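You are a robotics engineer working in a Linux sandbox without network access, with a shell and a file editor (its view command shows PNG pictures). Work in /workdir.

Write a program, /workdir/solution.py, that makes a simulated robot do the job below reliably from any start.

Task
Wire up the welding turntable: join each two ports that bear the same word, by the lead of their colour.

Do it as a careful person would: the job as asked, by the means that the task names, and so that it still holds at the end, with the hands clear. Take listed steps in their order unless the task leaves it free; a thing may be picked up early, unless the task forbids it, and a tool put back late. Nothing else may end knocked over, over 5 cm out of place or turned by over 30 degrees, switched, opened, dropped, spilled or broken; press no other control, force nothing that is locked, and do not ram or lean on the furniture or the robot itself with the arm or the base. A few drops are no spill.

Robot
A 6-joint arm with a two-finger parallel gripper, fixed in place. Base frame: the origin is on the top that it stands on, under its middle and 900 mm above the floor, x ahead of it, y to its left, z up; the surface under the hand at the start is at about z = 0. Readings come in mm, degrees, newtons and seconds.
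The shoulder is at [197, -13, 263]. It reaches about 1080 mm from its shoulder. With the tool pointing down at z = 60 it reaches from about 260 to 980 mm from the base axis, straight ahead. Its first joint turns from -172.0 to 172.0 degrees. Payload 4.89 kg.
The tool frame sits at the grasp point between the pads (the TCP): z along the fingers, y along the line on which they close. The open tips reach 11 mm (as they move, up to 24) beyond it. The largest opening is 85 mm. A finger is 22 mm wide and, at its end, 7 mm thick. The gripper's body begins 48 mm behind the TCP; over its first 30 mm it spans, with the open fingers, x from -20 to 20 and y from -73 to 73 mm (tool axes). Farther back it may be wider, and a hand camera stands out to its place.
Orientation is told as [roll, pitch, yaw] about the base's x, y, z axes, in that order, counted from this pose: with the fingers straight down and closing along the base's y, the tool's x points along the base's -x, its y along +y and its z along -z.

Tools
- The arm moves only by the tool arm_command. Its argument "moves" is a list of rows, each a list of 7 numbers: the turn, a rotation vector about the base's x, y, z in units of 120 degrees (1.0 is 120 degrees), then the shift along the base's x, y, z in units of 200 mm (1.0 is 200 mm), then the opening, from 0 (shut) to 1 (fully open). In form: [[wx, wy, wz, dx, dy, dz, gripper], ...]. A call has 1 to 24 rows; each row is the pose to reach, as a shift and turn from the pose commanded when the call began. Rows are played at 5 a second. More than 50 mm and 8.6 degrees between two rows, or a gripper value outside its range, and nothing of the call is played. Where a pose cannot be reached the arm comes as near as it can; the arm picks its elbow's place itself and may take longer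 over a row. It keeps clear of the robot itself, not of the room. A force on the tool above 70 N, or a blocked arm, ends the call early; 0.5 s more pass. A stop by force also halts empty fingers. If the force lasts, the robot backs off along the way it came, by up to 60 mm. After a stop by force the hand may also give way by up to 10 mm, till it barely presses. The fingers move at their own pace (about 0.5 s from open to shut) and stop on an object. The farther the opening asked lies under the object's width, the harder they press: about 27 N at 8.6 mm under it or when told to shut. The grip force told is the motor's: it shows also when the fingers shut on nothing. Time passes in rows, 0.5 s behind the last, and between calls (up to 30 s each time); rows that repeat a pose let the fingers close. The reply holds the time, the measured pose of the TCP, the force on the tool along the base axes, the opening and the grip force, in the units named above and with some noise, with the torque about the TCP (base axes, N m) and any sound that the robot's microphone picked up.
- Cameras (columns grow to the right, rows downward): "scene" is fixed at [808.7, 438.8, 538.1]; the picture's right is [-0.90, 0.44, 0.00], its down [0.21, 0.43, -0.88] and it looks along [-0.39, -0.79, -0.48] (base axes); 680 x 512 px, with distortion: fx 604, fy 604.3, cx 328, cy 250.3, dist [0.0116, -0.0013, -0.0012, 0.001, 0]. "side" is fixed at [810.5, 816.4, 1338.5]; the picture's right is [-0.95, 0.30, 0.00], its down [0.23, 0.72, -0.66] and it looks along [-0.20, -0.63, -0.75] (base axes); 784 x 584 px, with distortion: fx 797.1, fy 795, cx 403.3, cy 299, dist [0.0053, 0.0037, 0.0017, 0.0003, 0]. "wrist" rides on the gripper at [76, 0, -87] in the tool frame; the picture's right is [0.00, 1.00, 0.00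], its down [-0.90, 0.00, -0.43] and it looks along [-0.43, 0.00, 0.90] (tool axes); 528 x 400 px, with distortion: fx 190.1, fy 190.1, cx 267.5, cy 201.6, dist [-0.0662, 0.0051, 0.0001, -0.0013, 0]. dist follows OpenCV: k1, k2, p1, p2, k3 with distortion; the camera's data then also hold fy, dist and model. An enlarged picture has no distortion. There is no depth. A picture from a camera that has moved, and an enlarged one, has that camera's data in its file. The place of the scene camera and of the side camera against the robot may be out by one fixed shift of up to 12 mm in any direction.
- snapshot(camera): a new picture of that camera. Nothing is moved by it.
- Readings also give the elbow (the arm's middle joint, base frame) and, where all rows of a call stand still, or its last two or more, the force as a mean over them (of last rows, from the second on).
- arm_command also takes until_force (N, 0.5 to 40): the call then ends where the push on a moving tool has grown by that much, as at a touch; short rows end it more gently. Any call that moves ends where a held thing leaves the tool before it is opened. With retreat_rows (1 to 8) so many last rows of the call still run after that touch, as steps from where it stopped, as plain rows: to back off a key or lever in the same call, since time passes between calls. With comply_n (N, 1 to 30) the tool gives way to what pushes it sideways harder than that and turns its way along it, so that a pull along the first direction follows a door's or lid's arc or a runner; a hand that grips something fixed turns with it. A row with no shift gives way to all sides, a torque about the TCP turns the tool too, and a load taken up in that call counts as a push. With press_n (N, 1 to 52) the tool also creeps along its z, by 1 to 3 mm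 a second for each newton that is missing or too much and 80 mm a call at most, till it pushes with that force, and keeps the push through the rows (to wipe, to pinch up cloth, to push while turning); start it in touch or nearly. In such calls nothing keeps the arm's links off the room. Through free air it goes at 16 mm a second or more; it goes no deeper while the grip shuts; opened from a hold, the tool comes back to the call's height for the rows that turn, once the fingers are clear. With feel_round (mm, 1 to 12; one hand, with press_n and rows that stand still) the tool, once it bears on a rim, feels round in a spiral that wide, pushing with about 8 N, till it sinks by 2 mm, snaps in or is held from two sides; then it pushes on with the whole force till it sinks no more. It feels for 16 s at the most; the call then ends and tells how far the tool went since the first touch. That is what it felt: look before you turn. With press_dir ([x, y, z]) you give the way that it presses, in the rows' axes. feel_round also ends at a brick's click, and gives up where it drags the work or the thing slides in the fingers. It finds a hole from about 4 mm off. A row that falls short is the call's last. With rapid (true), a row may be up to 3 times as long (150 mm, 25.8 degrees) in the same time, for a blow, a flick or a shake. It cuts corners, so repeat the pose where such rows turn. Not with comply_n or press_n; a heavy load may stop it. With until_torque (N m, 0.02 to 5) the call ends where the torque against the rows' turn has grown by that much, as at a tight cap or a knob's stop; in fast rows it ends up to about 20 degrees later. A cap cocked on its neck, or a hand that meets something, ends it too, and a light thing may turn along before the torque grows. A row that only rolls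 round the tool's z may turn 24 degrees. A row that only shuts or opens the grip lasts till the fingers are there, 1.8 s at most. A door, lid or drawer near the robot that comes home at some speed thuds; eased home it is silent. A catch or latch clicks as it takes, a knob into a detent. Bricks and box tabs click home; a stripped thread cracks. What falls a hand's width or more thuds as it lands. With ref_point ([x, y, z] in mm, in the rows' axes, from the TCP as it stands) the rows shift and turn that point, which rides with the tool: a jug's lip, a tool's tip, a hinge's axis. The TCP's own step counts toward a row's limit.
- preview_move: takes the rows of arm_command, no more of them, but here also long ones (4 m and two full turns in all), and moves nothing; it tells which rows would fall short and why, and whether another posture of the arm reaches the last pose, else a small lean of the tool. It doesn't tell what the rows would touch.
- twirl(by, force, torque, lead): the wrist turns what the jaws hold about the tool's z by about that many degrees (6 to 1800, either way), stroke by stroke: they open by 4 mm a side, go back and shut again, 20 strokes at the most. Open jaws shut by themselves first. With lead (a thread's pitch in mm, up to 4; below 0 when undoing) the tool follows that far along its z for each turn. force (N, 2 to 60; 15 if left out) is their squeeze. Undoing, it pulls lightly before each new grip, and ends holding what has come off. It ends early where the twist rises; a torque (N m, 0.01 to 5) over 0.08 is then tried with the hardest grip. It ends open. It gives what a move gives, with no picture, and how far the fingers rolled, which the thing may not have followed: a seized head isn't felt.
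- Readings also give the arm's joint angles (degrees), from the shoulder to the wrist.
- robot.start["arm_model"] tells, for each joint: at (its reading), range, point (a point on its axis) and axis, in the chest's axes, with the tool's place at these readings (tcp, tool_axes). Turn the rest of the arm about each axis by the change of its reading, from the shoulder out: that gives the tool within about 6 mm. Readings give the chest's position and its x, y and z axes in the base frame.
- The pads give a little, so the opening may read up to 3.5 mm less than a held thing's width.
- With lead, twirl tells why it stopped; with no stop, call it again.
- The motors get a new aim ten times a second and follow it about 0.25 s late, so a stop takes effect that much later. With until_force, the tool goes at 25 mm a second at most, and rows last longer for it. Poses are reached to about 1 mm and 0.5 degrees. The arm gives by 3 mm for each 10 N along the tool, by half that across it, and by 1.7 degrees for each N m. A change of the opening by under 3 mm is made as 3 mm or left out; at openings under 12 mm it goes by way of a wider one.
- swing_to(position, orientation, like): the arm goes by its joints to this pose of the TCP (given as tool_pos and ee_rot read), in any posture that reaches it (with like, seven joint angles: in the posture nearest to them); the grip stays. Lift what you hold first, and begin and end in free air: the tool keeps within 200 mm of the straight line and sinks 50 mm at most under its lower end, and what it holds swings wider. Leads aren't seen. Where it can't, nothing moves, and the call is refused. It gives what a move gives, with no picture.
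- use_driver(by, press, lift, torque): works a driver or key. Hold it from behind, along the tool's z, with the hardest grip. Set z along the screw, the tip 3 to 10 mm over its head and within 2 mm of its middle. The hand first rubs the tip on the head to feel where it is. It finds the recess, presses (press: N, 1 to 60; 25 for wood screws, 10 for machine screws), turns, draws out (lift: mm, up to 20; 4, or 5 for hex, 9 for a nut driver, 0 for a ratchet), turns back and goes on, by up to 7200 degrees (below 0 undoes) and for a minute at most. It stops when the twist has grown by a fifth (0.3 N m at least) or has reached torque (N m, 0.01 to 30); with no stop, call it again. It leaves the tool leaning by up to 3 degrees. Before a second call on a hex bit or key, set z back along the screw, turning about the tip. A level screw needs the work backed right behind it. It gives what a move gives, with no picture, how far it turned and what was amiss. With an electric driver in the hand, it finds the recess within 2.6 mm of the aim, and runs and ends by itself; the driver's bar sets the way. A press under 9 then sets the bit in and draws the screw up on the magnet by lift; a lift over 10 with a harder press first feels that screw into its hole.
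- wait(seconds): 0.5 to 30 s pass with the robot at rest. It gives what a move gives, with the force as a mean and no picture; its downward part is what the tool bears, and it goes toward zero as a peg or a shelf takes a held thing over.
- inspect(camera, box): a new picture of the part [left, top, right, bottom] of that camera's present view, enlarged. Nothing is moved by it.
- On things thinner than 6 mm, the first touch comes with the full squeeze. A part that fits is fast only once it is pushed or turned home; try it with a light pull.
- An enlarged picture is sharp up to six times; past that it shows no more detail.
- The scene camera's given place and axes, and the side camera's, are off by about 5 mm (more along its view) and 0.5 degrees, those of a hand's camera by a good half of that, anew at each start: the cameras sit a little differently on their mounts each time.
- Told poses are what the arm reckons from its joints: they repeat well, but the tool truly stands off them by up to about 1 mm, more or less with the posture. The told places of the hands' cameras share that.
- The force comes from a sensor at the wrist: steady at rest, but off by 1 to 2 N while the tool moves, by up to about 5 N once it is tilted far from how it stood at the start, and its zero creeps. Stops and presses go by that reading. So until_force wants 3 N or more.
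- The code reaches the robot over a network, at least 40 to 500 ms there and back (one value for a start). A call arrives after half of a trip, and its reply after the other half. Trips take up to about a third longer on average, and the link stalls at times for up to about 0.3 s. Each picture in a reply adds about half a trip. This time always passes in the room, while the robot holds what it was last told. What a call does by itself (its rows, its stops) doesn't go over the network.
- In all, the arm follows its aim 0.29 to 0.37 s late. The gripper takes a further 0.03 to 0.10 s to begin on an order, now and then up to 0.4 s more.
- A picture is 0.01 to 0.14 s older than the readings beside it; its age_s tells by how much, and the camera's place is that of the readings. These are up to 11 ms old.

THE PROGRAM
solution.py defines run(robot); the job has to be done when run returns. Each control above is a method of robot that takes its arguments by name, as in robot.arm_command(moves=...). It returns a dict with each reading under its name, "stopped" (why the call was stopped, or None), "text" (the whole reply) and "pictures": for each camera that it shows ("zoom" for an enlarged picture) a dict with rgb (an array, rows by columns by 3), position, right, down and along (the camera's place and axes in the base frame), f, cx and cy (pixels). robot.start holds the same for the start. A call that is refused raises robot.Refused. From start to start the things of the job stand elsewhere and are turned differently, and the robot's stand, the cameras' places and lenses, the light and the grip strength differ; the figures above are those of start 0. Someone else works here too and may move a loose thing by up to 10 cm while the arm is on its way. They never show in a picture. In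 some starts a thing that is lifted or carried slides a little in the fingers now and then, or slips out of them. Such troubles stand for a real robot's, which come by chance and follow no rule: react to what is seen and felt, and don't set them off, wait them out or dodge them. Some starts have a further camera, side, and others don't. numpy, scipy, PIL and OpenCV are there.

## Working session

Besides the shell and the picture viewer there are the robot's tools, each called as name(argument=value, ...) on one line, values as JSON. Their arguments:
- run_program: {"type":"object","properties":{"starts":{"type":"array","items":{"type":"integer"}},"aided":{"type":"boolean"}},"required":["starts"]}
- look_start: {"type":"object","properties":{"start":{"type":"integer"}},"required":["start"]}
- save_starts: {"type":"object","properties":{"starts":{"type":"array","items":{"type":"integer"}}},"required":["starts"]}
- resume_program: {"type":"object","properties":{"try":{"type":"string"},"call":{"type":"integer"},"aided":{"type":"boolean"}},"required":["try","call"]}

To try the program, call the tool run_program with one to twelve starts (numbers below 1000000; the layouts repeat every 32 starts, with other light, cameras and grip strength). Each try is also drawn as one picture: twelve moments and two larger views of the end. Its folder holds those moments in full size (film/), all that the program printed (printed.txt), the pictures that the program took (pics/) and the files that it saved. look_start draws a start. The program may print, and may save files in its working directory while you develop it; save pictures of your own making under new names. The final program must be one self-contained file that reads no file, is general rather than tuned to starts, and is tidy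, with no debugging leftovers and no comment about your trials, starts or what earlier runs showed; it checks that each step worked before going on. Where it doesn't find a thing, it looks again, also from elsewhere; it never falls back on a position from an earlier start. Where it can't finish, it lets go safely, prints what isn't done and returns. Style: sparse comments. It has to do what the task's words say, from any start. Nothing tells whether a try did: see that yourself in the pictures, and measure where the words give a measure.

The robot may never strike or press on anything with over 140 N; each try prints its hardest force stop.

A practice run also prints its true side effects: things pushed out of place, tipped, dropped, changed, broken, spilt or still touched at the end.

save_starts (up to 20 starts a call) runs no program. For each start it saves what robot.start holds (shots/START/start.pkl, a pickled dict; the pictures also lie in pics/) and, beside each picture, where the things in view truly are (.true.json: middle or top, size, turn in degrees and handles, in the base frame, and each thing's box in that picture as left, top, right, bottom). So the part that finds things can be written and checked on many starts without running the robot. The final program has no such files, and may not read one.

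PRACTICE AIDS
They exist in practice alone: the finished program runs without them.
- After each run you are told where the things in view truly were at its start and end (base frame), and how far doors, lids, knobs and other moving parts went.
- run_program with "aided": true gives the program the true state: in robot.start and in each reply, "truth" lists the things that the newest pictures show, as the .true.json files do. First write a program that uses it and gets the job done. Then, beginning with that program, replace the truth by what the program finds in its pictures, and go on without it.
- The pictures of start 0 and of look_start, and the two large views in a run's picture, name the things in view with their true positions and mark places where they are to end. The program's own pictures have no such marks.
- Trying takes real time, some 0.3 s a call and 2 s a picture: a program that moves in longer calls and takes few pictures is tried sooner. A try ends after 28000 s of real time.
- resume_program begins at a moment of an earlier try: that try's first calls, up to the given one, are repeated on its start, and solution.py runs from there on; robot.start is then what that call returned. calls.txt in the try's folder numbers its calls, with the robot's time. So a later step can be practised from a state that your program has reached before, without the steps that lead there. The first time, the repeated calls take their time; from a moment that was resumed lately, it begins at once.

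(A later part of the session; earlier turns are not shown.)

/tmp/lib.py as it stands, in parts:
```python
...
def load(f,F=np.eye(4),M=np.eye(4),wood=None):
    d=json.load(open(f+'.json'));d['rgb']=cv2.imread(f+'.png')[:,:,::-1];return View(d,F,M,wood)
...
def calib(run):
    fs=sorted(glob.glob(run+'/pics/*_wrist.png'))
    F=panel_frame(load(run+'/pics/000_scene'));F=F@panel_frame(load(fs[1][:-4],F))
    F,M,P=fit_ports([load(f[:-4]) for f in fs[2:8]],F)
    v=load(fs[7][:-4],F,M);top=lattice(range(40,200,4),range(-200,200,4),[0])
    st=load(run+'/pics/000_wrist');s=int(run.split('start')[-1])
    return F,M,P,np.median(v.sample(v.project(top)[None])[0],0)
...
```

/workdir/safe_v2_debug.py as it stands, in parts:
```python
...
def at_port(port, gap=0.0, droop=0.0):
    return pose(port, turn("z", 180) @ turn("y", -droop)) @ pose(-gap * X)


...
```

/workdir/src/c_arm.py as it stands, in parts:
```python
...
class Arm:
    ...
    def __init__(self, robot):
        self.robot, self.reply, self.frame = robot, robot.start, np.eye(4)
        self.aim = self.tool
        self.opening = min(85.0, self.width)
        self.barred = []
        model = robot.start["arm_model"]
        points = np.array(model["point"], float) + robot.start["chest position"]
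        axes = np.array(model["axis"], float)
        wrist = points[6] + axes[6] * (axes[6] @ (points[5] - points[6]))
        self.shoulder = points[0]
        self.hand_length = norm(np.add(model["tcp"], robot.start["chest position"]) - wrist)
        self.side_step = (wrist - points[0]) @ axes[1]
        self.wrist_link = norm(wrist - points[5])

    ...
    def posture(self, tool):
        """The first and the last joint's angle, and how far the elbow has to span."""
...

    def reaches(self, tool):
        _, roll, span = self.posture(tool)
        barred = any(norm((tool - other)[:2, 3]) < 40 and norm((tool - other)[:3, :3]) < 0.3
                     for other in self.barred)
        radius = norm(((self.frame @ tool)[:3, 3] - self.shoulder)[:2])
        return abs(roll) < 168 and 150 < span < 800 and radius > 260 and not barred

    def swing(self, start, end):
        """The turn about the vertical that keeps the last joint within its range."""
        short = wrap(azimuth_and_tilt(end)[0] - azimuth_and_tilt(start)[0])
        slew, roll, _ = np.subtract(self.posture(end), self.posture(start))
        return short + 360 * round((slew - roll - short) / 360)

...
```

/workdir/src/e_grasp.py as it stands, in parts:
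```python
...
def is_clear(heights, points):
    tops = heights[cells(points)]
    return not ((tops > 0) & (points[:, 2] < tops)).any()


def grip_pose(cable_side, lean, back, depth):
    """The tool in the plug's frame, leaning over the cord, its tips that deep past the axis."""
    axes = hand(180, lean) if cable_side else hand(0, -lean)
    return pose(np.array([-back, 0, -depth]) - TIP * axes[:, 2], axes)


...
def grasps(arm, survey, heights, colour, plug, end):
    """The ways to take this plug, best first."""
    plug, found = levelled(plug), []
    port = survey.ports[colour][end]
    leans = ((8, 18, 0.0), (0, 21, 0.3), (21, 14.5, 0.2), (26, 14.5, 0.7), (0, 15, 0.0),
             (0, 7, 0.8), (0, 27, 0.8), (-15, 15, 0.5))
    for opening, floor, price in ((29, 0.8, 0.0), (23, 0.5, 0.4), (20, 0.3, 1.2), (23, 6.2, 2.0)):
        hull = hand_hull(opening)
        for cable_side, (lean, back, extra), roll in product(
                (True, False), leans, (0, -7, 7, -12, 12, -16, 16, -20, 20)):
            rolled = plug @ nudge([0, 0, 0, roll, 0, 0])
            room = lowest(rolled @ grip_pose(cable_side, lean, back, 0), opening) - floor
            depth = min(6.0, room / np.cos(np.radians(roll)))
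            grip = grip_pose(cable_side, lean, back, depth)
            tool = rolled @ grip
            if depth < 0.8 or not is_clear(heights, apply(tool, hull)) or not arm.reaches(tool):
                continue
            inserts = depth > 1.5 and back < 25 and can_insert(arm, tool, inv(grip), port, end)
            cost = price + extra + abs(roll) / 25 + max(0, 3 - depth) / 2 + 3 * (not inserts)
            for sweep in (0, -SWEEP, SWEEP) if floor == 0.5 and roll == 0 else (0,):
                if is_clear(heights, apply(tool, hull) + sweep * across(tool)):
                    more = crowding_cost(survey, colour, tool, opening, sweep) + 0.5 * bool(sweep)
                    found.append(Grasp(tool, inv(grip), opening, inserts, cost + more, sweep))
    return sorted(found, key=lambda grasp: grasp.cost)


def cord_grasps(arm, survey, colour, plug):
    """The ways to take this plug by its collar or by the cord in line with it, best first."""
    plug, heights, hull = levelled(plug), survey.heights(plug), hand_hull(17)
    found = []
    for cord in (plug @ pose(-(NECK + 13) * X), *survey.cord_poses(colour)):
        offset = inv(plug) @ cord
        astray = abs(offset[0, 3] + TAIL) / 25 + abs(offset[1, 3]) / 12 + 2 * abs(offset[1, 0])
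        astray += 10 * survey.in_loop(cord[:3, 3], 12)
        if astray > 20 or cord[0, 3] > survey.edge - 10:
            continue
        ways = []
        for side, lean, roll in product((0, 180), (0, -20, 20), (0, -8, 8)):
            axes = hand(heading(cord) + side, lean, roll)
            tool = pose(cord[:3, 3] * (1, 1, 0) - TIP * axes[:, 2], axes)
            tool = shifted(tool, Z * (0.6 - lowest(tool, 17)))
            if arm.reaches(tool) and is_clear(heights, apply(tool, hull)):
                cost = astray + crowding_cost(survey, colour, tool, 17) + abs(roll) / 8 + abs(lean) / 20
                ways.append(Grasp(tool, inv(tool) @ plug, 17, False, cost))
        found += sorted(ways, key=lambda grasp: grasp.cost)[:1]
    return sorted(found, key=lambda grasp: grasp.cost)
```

View /workdir/pics/m.jpg

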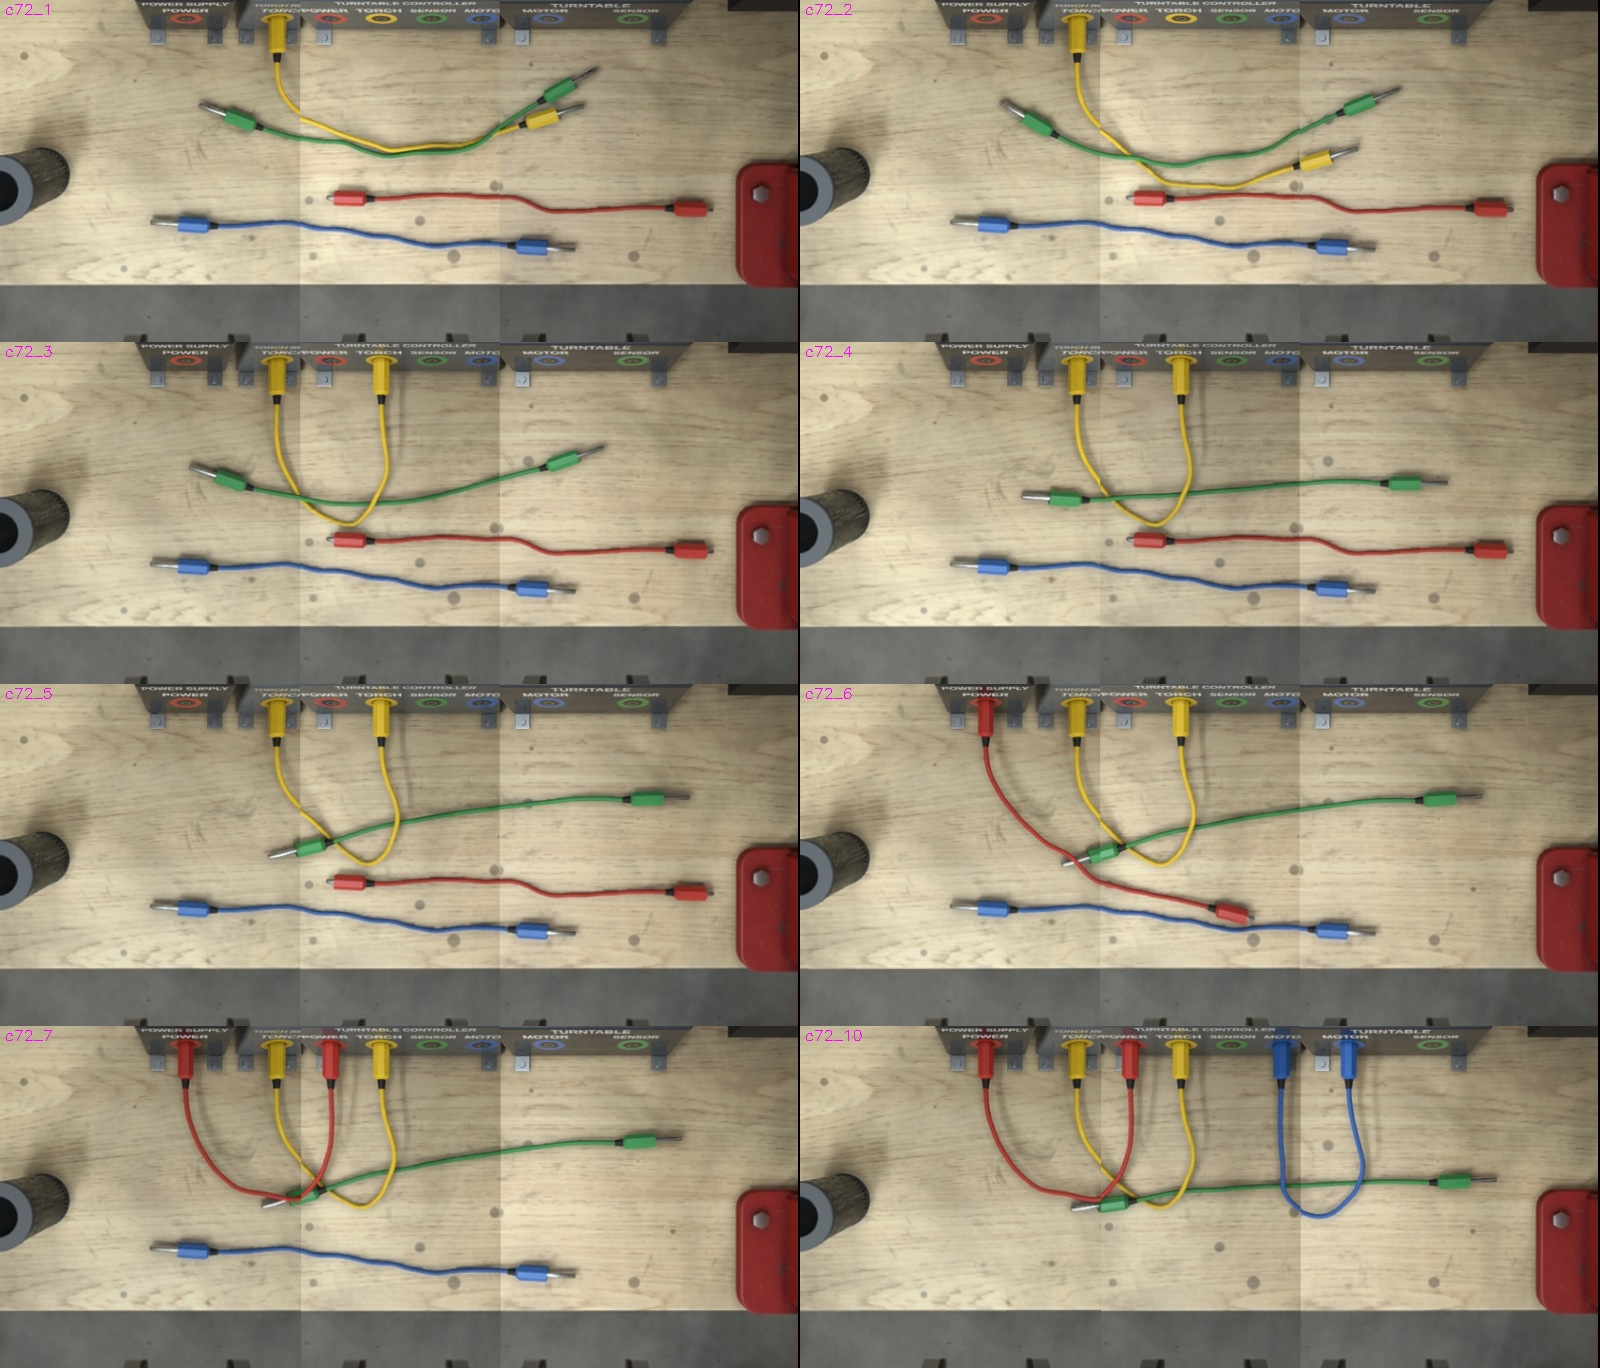

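```bash
cd /workdir; python3 - <<'P'
exec(open('/tmp/lib.py').read())
F,M,P,w=calib('runs/021_start72');st=pickle.load(open('shots/8/start.pkl','rb'))
sh=np.array(st['arm_model']['point'][0])+st['chest position'];print(sh)
t=F@at_port(P['green'][1],-3)@grip_pose(True,21,14.5,5);print('radius at the green port',norm((t[:3,3]-sh)[:2]))
def sub(f, a, b):
    t=open('src/'+f).read()
    assert t.count(a)==1,(f,a,t.count(a))
    open('src/'+f,'w').write(t.replace(a,b))
t=open('src/c_arm.py').read()
a=t.index('    def reaches(self');b=t.index('    def swing(self')
open('src/c_arm.py','w').write(t[:a]+'''    def reaches(self, tool):
        _, roll, span = self.posture(tool)
        return abs(roll) < 168 and 150 < span < 800

    def may_reach(self, tool):
        """Also rules out poses like those that the arm has fallen short of."""
        return self.reaches(tool) and not any(
            norm((tool - other)[:2, 3]) < 30 and norm((tool - other)[:3, 2]) < 0.2
            for other in self.barred)

'''+t[b:])
sub('e_grasp.py','or not arm.reaches(tool):','or not arm.may_reach(tool):')
sub('e_grasp.py','if arm.reaches(tool) and is_clear(heights','if arm.may_reach(tool) and is_clear(heights')
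P
python3 build.py; grep "out of reach" runs/021_start72/trace.txt | cut -c1-260
```

```text
[ 59.9   0.2 263.1]
radius at the green port 225.95708444000965
1559 lines
   t940 [149.8 264.6 220. ] az90 [0. 0.] err [ -0.2   0.2 -20.6] F [-0.   0.4  0.4] T [-0.05 -0.   -0.01] w 26.4 j7 38 {'until_force': 6} ["out of reach, approached as far as the arm can: row 5 (row 5: the arm would meet the robot's body; short by 21"]
   t1236 [150.6 256.  220. ] az-90 [-0.  0.] err [-0.3 -0.4 -7.7] F [-0.4  0.7  0.1] T [-0.09 -0.04  0.  ] w 25.9 j7 -143 {'until_force': 6} ["out of reach, approached as far as the arm can: row 5 (row 5: the arm would meet the robot's body; short by 7."]
```

run_program(starts=[72,67,82,87])

```text
start 72: the program ran to its end; ended at 755 s after 333 calls; force stops 0; side effects: none; picture: runs/022_start72/film.png
truly, at the start (base frame, mm): red lead middle [345.0, 313.0, 3.0]; red plug middle [523.0, 307.0, 7.0], turned -92.0 degrees; red plug middle [166.0, 318.0, 7.0], turned -92.0 degrees; yellow lead middle [361.0, 197.0, 3.0]; yellow plug middle [546.0, 188.0, 7.0], turned -84.0 degrees; yellow plug middle [176.0, 233.0, 7.0], turned -99.0 degrees; blue lead middle [510.0, 346.0, 3.0]; blue plug middle [699.0, 334.0, 7.0], turned -94.0 degrees; blue plug middle [322.0, 359.0, 7.0], turned -94.0 degrees; green lead middle [451.0, 223.0, 5.0]; green plug middle [638.0, 222.0, 7.0], turned -101.0 degrees; green plug middle [276.0, 163.0, 8.0], turned -68.0 degrees; hammer middle [350.0, -120.0, 16.0], turned 0.0 degrees; fresh filter middle [850.0, 283.0, 43.0], turned 180.0 degrees; brass wing nut middle [947.0, 133.0, 91.0], turned 180.0 degrees
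truly, at the end (base frame, mm): red lead middle [610.0, 234.0, 28.0]; red plug middle [696.0, 144.0, 40.0], turned -179.0 degrees; red plug middle [536.0, 144.0, 40.0], turned 0.0 degrees; yellow lead middle [536.0, 235.0, 24.0]; yellow plug middle [609.0, 134.0, 40.0], turned -178.0 degrees; yellow plug middle [488.0, 134.0, 40.0], turned 0.0 degrees; blue lead middle [346.0, 240.0, 29.0]; blue plug middle [392.0, 134.0, 40.0], turned 179.0 degrees; blue plug middle [310.0, 134.0, 40.0], turned 1.0 degrees; green lead middle [325.0, 221.0, 25.0]; green plug middle [440.0, 134.0, 40.0], turned -180.0 degrees; green plug middle [230.0, 134.0, 40.0], turned 1.0 degrees; vice jaw middle [30.0, 390.0, 70.0], slid to 0.0 (shut 0.0, open 80.0); vice screw bar middle [30.0, 465.0, 46.0], turned to -0.0 degrees (shut 0.0, open 200.0); right workbench drawer middle [271.0, 205.0, -122.0], slid to 0.0 (shut 0.0, open 415.0)
truly, parts that move: right workbench drawer slides from 0 (shut) to 415 (open) mm: 0 at the start, 0 to 0 on the way, 0 at the end; vice jaw slides from 0 (shut) to 80 (open) mm: 0 at the start, 0 to 0 on the way, 0 at the end; vice screw bar turns from 0 (shut) to 200 (open) degrees: -0 at the start, -0 to -0 on the way, -0 at the end; left workbench drawer slides from 0 (shut) to 415 (open) mm: 0 at the start, 0 to 0 on the way, 0 at the end
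setbacks {('yellow', 1): 1, ('green', 0): 1} presses 0 gaps -0.06265114549688358 0.37646403188277655

start 67: the program ran to its end; ended at 1213 s after 456 calls; force stops 0; side effects: none; picture: runs/022_start67/film.png
truly, at the start (base frame, mm): red lead middle [591.0, -163.0, 3.0]; red plug middle [718.0, -288.0, 7.0], turned -134.0 degrees; red plug middle [463.0, -38.0, 7.0], turned -134.0 degrees; yellow lead middle [414.0, -172.0, 3.0]; yellow plug middle [531.0, -319.0, 7.0], turned -136.0 degrees; yellow plug middle [296.0, -27.0, 7.0], turned -134.0 degrees; blue lead middle [613.0, -103.0, 3.0]; blue plug middle [738.0, -245.0, 7.0], turned -139.0 degrees; blue plug middle [489.0, 39.0, 7.0], turned -139.0 degrees; green lead middle [509.0, -253.0, 5.0]; green plug middle [660.0, -366.0, 7.0], turned -126.0 degrees; green plug middle [352.0, -150.0, 8.0], turned -127.0 degrees; vice screw bar middle [385.0, 272.0, 46.0], turned to -0.0 degrees (shut 0.0, open 200.0); vice jaw middle [332.0, 219.0, 70.0], slid to 0.0 (shut 0.0, open 80.0)
truly, at the end (base frame, mm): red lead middle [632.0, -301.0, 27.0]; red plug middle [629.0, -425.0, 40.0], turned 136.0 degrees; red plug middle [516.0, -312.0, 40.0], turned -44.0 degrees; yellow lead middle [594.0, -257.0, 31.0]; yellow plug middle [561.0, -371.0, 40.0], turned 135.0 degrees; yellow plug middle [475.0, -286.0, 40.0], turned 135.0 degrees; blue lead middle [449.0, -110.0, 26.0]; blue plug middle [407.0, -218.0, 40.0], turned 135.0 degrees; blue plug middle [349.0, -160.0, 40.0], turned -44.0 degrees; green lead middle [431.0, -113.0, 24.0]; green plug middle [441.0, -252.0, 40.0], turned 136.0 degrees; green plug middle [293.0, -104.0, 40.0], turned -45.0 degrees; vice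 jaw middle [332.0, 219.0, 70.0], slid to 0.0 (shut 0.0, open 80.0); vice screw bar middle [385.0, 272.0, 46.0], turned to -0.0 degrees (shut 0.0, open 200.0); right workbench drawer middle [371.0, -83.0, -122.0], slid to 0.0 (shut 0.0, open 415.0)
truly, parts that move: vice screw bar turns from 0 (shut) to 200 (open) degrees: -0 at the start, -0 to -0 on the way, -0 at the end; vice jaw slides from 0 (shut) to 80 (open) mm: 0 at the start, 0 to 0 on the way, 0 at the end; right workbench drawer slides from 0 (shut) to 415 (open) mm: 0 at the start, 0 to 0 on the way, 0 at the end; left workbench drawer slides from 0 (shut) to 415 (open) mm: 0 at the start, 0 to 0 on the way, 0 at the end
setbacks {('yellow', 0): 3, ('yellow', 1): 3, ('green', 0): 1, ('green', 1): 3} presses 0 gaps -0.13171651935332007 0.1859154560529072

start 82: the program ran to its end; ended at 852 s after 344 calls; force stops 0; side effects: none; picture: runs/022_start82/film.png
truly, at the start (base frame, mm): red lead middle [497.0, 302.0, 3.0]; red plug middle [676.0, 303.0, 7.0], turned -90.0 degrees; red plug middle [318.0, 301.0, 7.0], turned -90.0 degrees; yellow lead middle [453.0, 192.0, 3.0]; yellow plug middle [642.0, 196.0, 7.0], turned -89.0 degrees; yellow plug middle [264.0, 188.0, 7.0], turned -89.0 degrees; blue lead middle [502.0, 354.0, 3.0]; blue plug middle [691.0, 364.0, 7.0], turned -87.0 degrees; blue plug middle [314.0, 345.0, 7.0], turned -87.0 degrees; green lead middle [349.0, 160.0, 3.0]; green plug middle [537.0, 145.0, 7.0], turned -95.0 degrees; green plug middle [160.0, 175.0, 7.0], turned -95.0 degrees; hammer middle [350.0, -120.0, 16.0], turned 0.0 degrees
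truly, at the end (base frame, mm): red lead middle [611.0, 234.0, 28.0]; red plug middle [696.0, 144.0, 40.0], turned -179.0 degrees; red plug middle [536.0, 144.0, 40.0], turned 0.0 degrees; yellow lead middle [542.0, 238.0, 25.0]; yellow plug middle [609.0, 134.0, 40.0], turned -179.0 degrees; yellow plug middle [488.0, 134.0, 40.0], turned 0.0 degrees; blue lead middle [346.0, 241.0, 29.0]; blue plug middle [392.0, 134.0, 40.0], turned -180.0 degrees; blue plug middle [310.0, 134.0, 40.0], turned 0.0 degrees; green lead middle [337.0, 224.0, 30.0]; green plug middle [440.0, 134.0, 40.0], turned 0.0 degrees; green plug middle [230.0, 134.0, 40.0], turned -1.0 degrees; vice jaw middle [30.0, 390.0, 70.0], slid to 0.0 (shut 0.0, open 80.0); vice screw bar middle [30.0, 465.0, 46.0], turned to -0.0 degrees (shut 0.0, open 200.0); right workbench drawer middle [271.0, 205.0, -122.0], slid to 0.0 (shut 0.0, open 415.0)
truly, parts that move: right workbench drawer slides from 0 (shut) to 415 (open) mm: 0 at the start, 0 to 0 on the way, 0 at the end; vice jaw slides from 0 (shut) to 80 (open) mm: 0 at the start, 0 to 0 on the way, 0 at the end; vice screw bar turns from 0 (shut) to 200 (open) degrees: -0 at the start, -0 to -0 on the way, -0 at the end; left workbench drawer slides from 0 (shut) to 415 (open) mm: 0 at the start, 0 to 0 on the way, 0 at the end
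setbacks {('green', 0): 3, ('green', 1): 1} presses 0 gaps -0.20911144722851666 0.15916420223393446

start 87: the program ran to its end; ended at 1053 s after 384 calls; force stops 0; side effects: none; picture: runs/022_start87/film.png
truly, at the start (base frame, mm): red lead middle [390.0, 276.0, 3.0]; red plug middle [569.0, 277.0, 7.0], turned -90.0 degrees; red plug middle [211.0, 274.0, 7.0], turned -90.0 degrees; yellow lead middle [514.0, 189.0, 3.0]; yellow plug middle [703.0, 188.0, 7.0], turned -90.0 degrees; yellow plug middle [325.0, 191.0, 7.0], turned -90.0 degrees; blue lead middle [495.0, 353.0, 3.0]; blue plug middle [684.0, 360.0, 7.0], turned -88.0 degrees; blue plug middle [306.0, 346.0, 7.0], turned -88.0 degrees; green lead middle [533.0, 291.0, 3.0]; green plug middle [721.0, 315.0, 7.0], turned -83.0 degrees; green plug middle [346.0, 266.0, 8.0], turned -84.0 degrees; hammer middle [400.0, -120.0, 16.0], turned 0.0 degrees
truly, at the end (base frame, mm): red lead middle [657.0, 234.0, 26.0]; red plug middle [746.0, 144.0, 40.0], turned -179.0 degrees; red plug middle [586.0, 144.0, 40.0], turned 177.0 degrees; yellow lead middle [590.0, 237.0, 22.0]; yellow plug middle [659.0, 134.0, 40.0], turned -174.0 degrees; yellow plug middle [538.0, 134.0, 40.0], turned 1.0 degrees; blue lead middle [396.0, 240.0, 26.0]; blue plug middle [442.0, 134.0, 40.0], turned 179.0 degrees; blue plug middle [360.0, 134.0, 40.0], turned 0.0 degrees; green lead middle [382.0, 225.0, 25.0]; green plug middle [490.0, 134.0, 40.0], turned -180.0 degrees; green plug middle [280.0, 134.0, 40.0], turned 1.0 degrees; vice jaw middle [80.0, 390.0, 70.0], slid to 0.0 (shut 0.0, open 80.0); vice screw bar middle [80.0, 465.0, 46.0], turned to -0.0 degrees (shut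 0.0, open 200.0); right workbench drawer middle [321.0, 205.0, -122.0], slid to 0.0 (shut 0.0, open 415.0)
truly, parts that move: right workbench drawer slides from 0 (shut) to 415 (open) mm: 0 at the start, 0 to 0 on the way, 0 at the end; left workbench drawer slides from 0 (shut) to 415 (open) mm: 0 at the start, 0 to 0 on the way, 0 at the end; vice jaw slides from 0 (shut) to 80 (open) mm: 0 at the start, 0 to 0 on the way, 0 at the end; vice screw bar turns from 0 (shut) to 200 (open) degrees: -0 at the start, -0 to -0 on the way, -0 at the end
setbacks {('red', 0): 1, ('red', 1): 3, ('green', 0): 1} presses 0 gaps -0.09839740442991052 0.14850089503924213
```

```bash
cd /workdir; rm -rf src_v5; cp -r src src_v5; ./sb.sh 022 72 67 82 87 | grep -v seats
```

```text
# 72 0:y0 @61,-90/-84 | 1:y1 @89,160/105 stop(107,140,27) blk stop(120,144,27) blk put135,133 | 2:y1 @133,134/100 | 3:g1 @95,177/108 | 4:tug g0 @119,32 c5 put105,56 | 5:g0 @32,7/-126 back | 6:r0 @179,-79/-92 | 7:r1 @210,43/77 | 8:b1 @231,146/86 | 9:b0 @225,-112/-74 round213
# 67 0:roll stop(19,-83,32) | 1:roll stop(19,143,32) stop(51,143,36) | 2:y0 @35,-99/-94 c6 put120,-84 | 3:g1 @30,156/119 c9 stop(46,140,29) blk stop(58,146,29) blk | 4:tug g1 @62,111 c10 put105,114 | 5:g1 @124,148/82 | 6:g0 @107,-66/-104 c7 stop(101,-37,25) blk stop(114,-40,25) blk put90,-19 | 7:g0 @73,-31/-120 | 8:r0 @176,-220/-90 | 9:r1 @191,48/83 | 10:tug y0 @133,-52 c0 put135,-36 | 11:y0 @134,-37/-91 round193 | 12:tug y1 @124,50 c4 put180,90 | 13:tug y1 @128,58 c1 put150,40 | 14:tug y1 @187,12 c0 put165,14 | 15:y1 @177,58/122 | 16:b1 @245,197/86 | 17:b0 @227,-113/-74 round216
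# 82 0:y0 @68,-185/-89 | 1:y1 @87,140/116 | 2:g1 REACH REACH | 3:roll stop(19,-67,32) | 4:roll stop(23,-68,32) | 5:g1 @81,308/84 | 6:r0 @176,-229/-90 | 7:r1 @192,49/84 | 8:tug g0 @90,8 c0 put90,30 | 9:g0 @66,33/-142 | 10:b1 @217,155/93 | 11:b0 @241,-101/-70 round226
# 87 0:y0 @61,-197/-90 | 1:y1 @85,139/118 | 2:tug r0 @143,30 c4 put90,32 | 3:r0 @97,27/-117 | 4:r1 @172,65/82 c3 stop(182,42,26) blk | 5:r1 @174,61/82 c3 stop(184,38,26) blk stop(197,36,26) blk put105,55 | 6:tug r1 @108,12 c0 put90,56 | 7:r1 @72,56/106 round201 | 8:g1 @138,178/94 | 9:tug g0 @144,5 c2 put150,12 | 10:g0 @166,-8/-111 back | 11:b1 @217,213/92 | 12:b0 @235,-107/-72 round221
```

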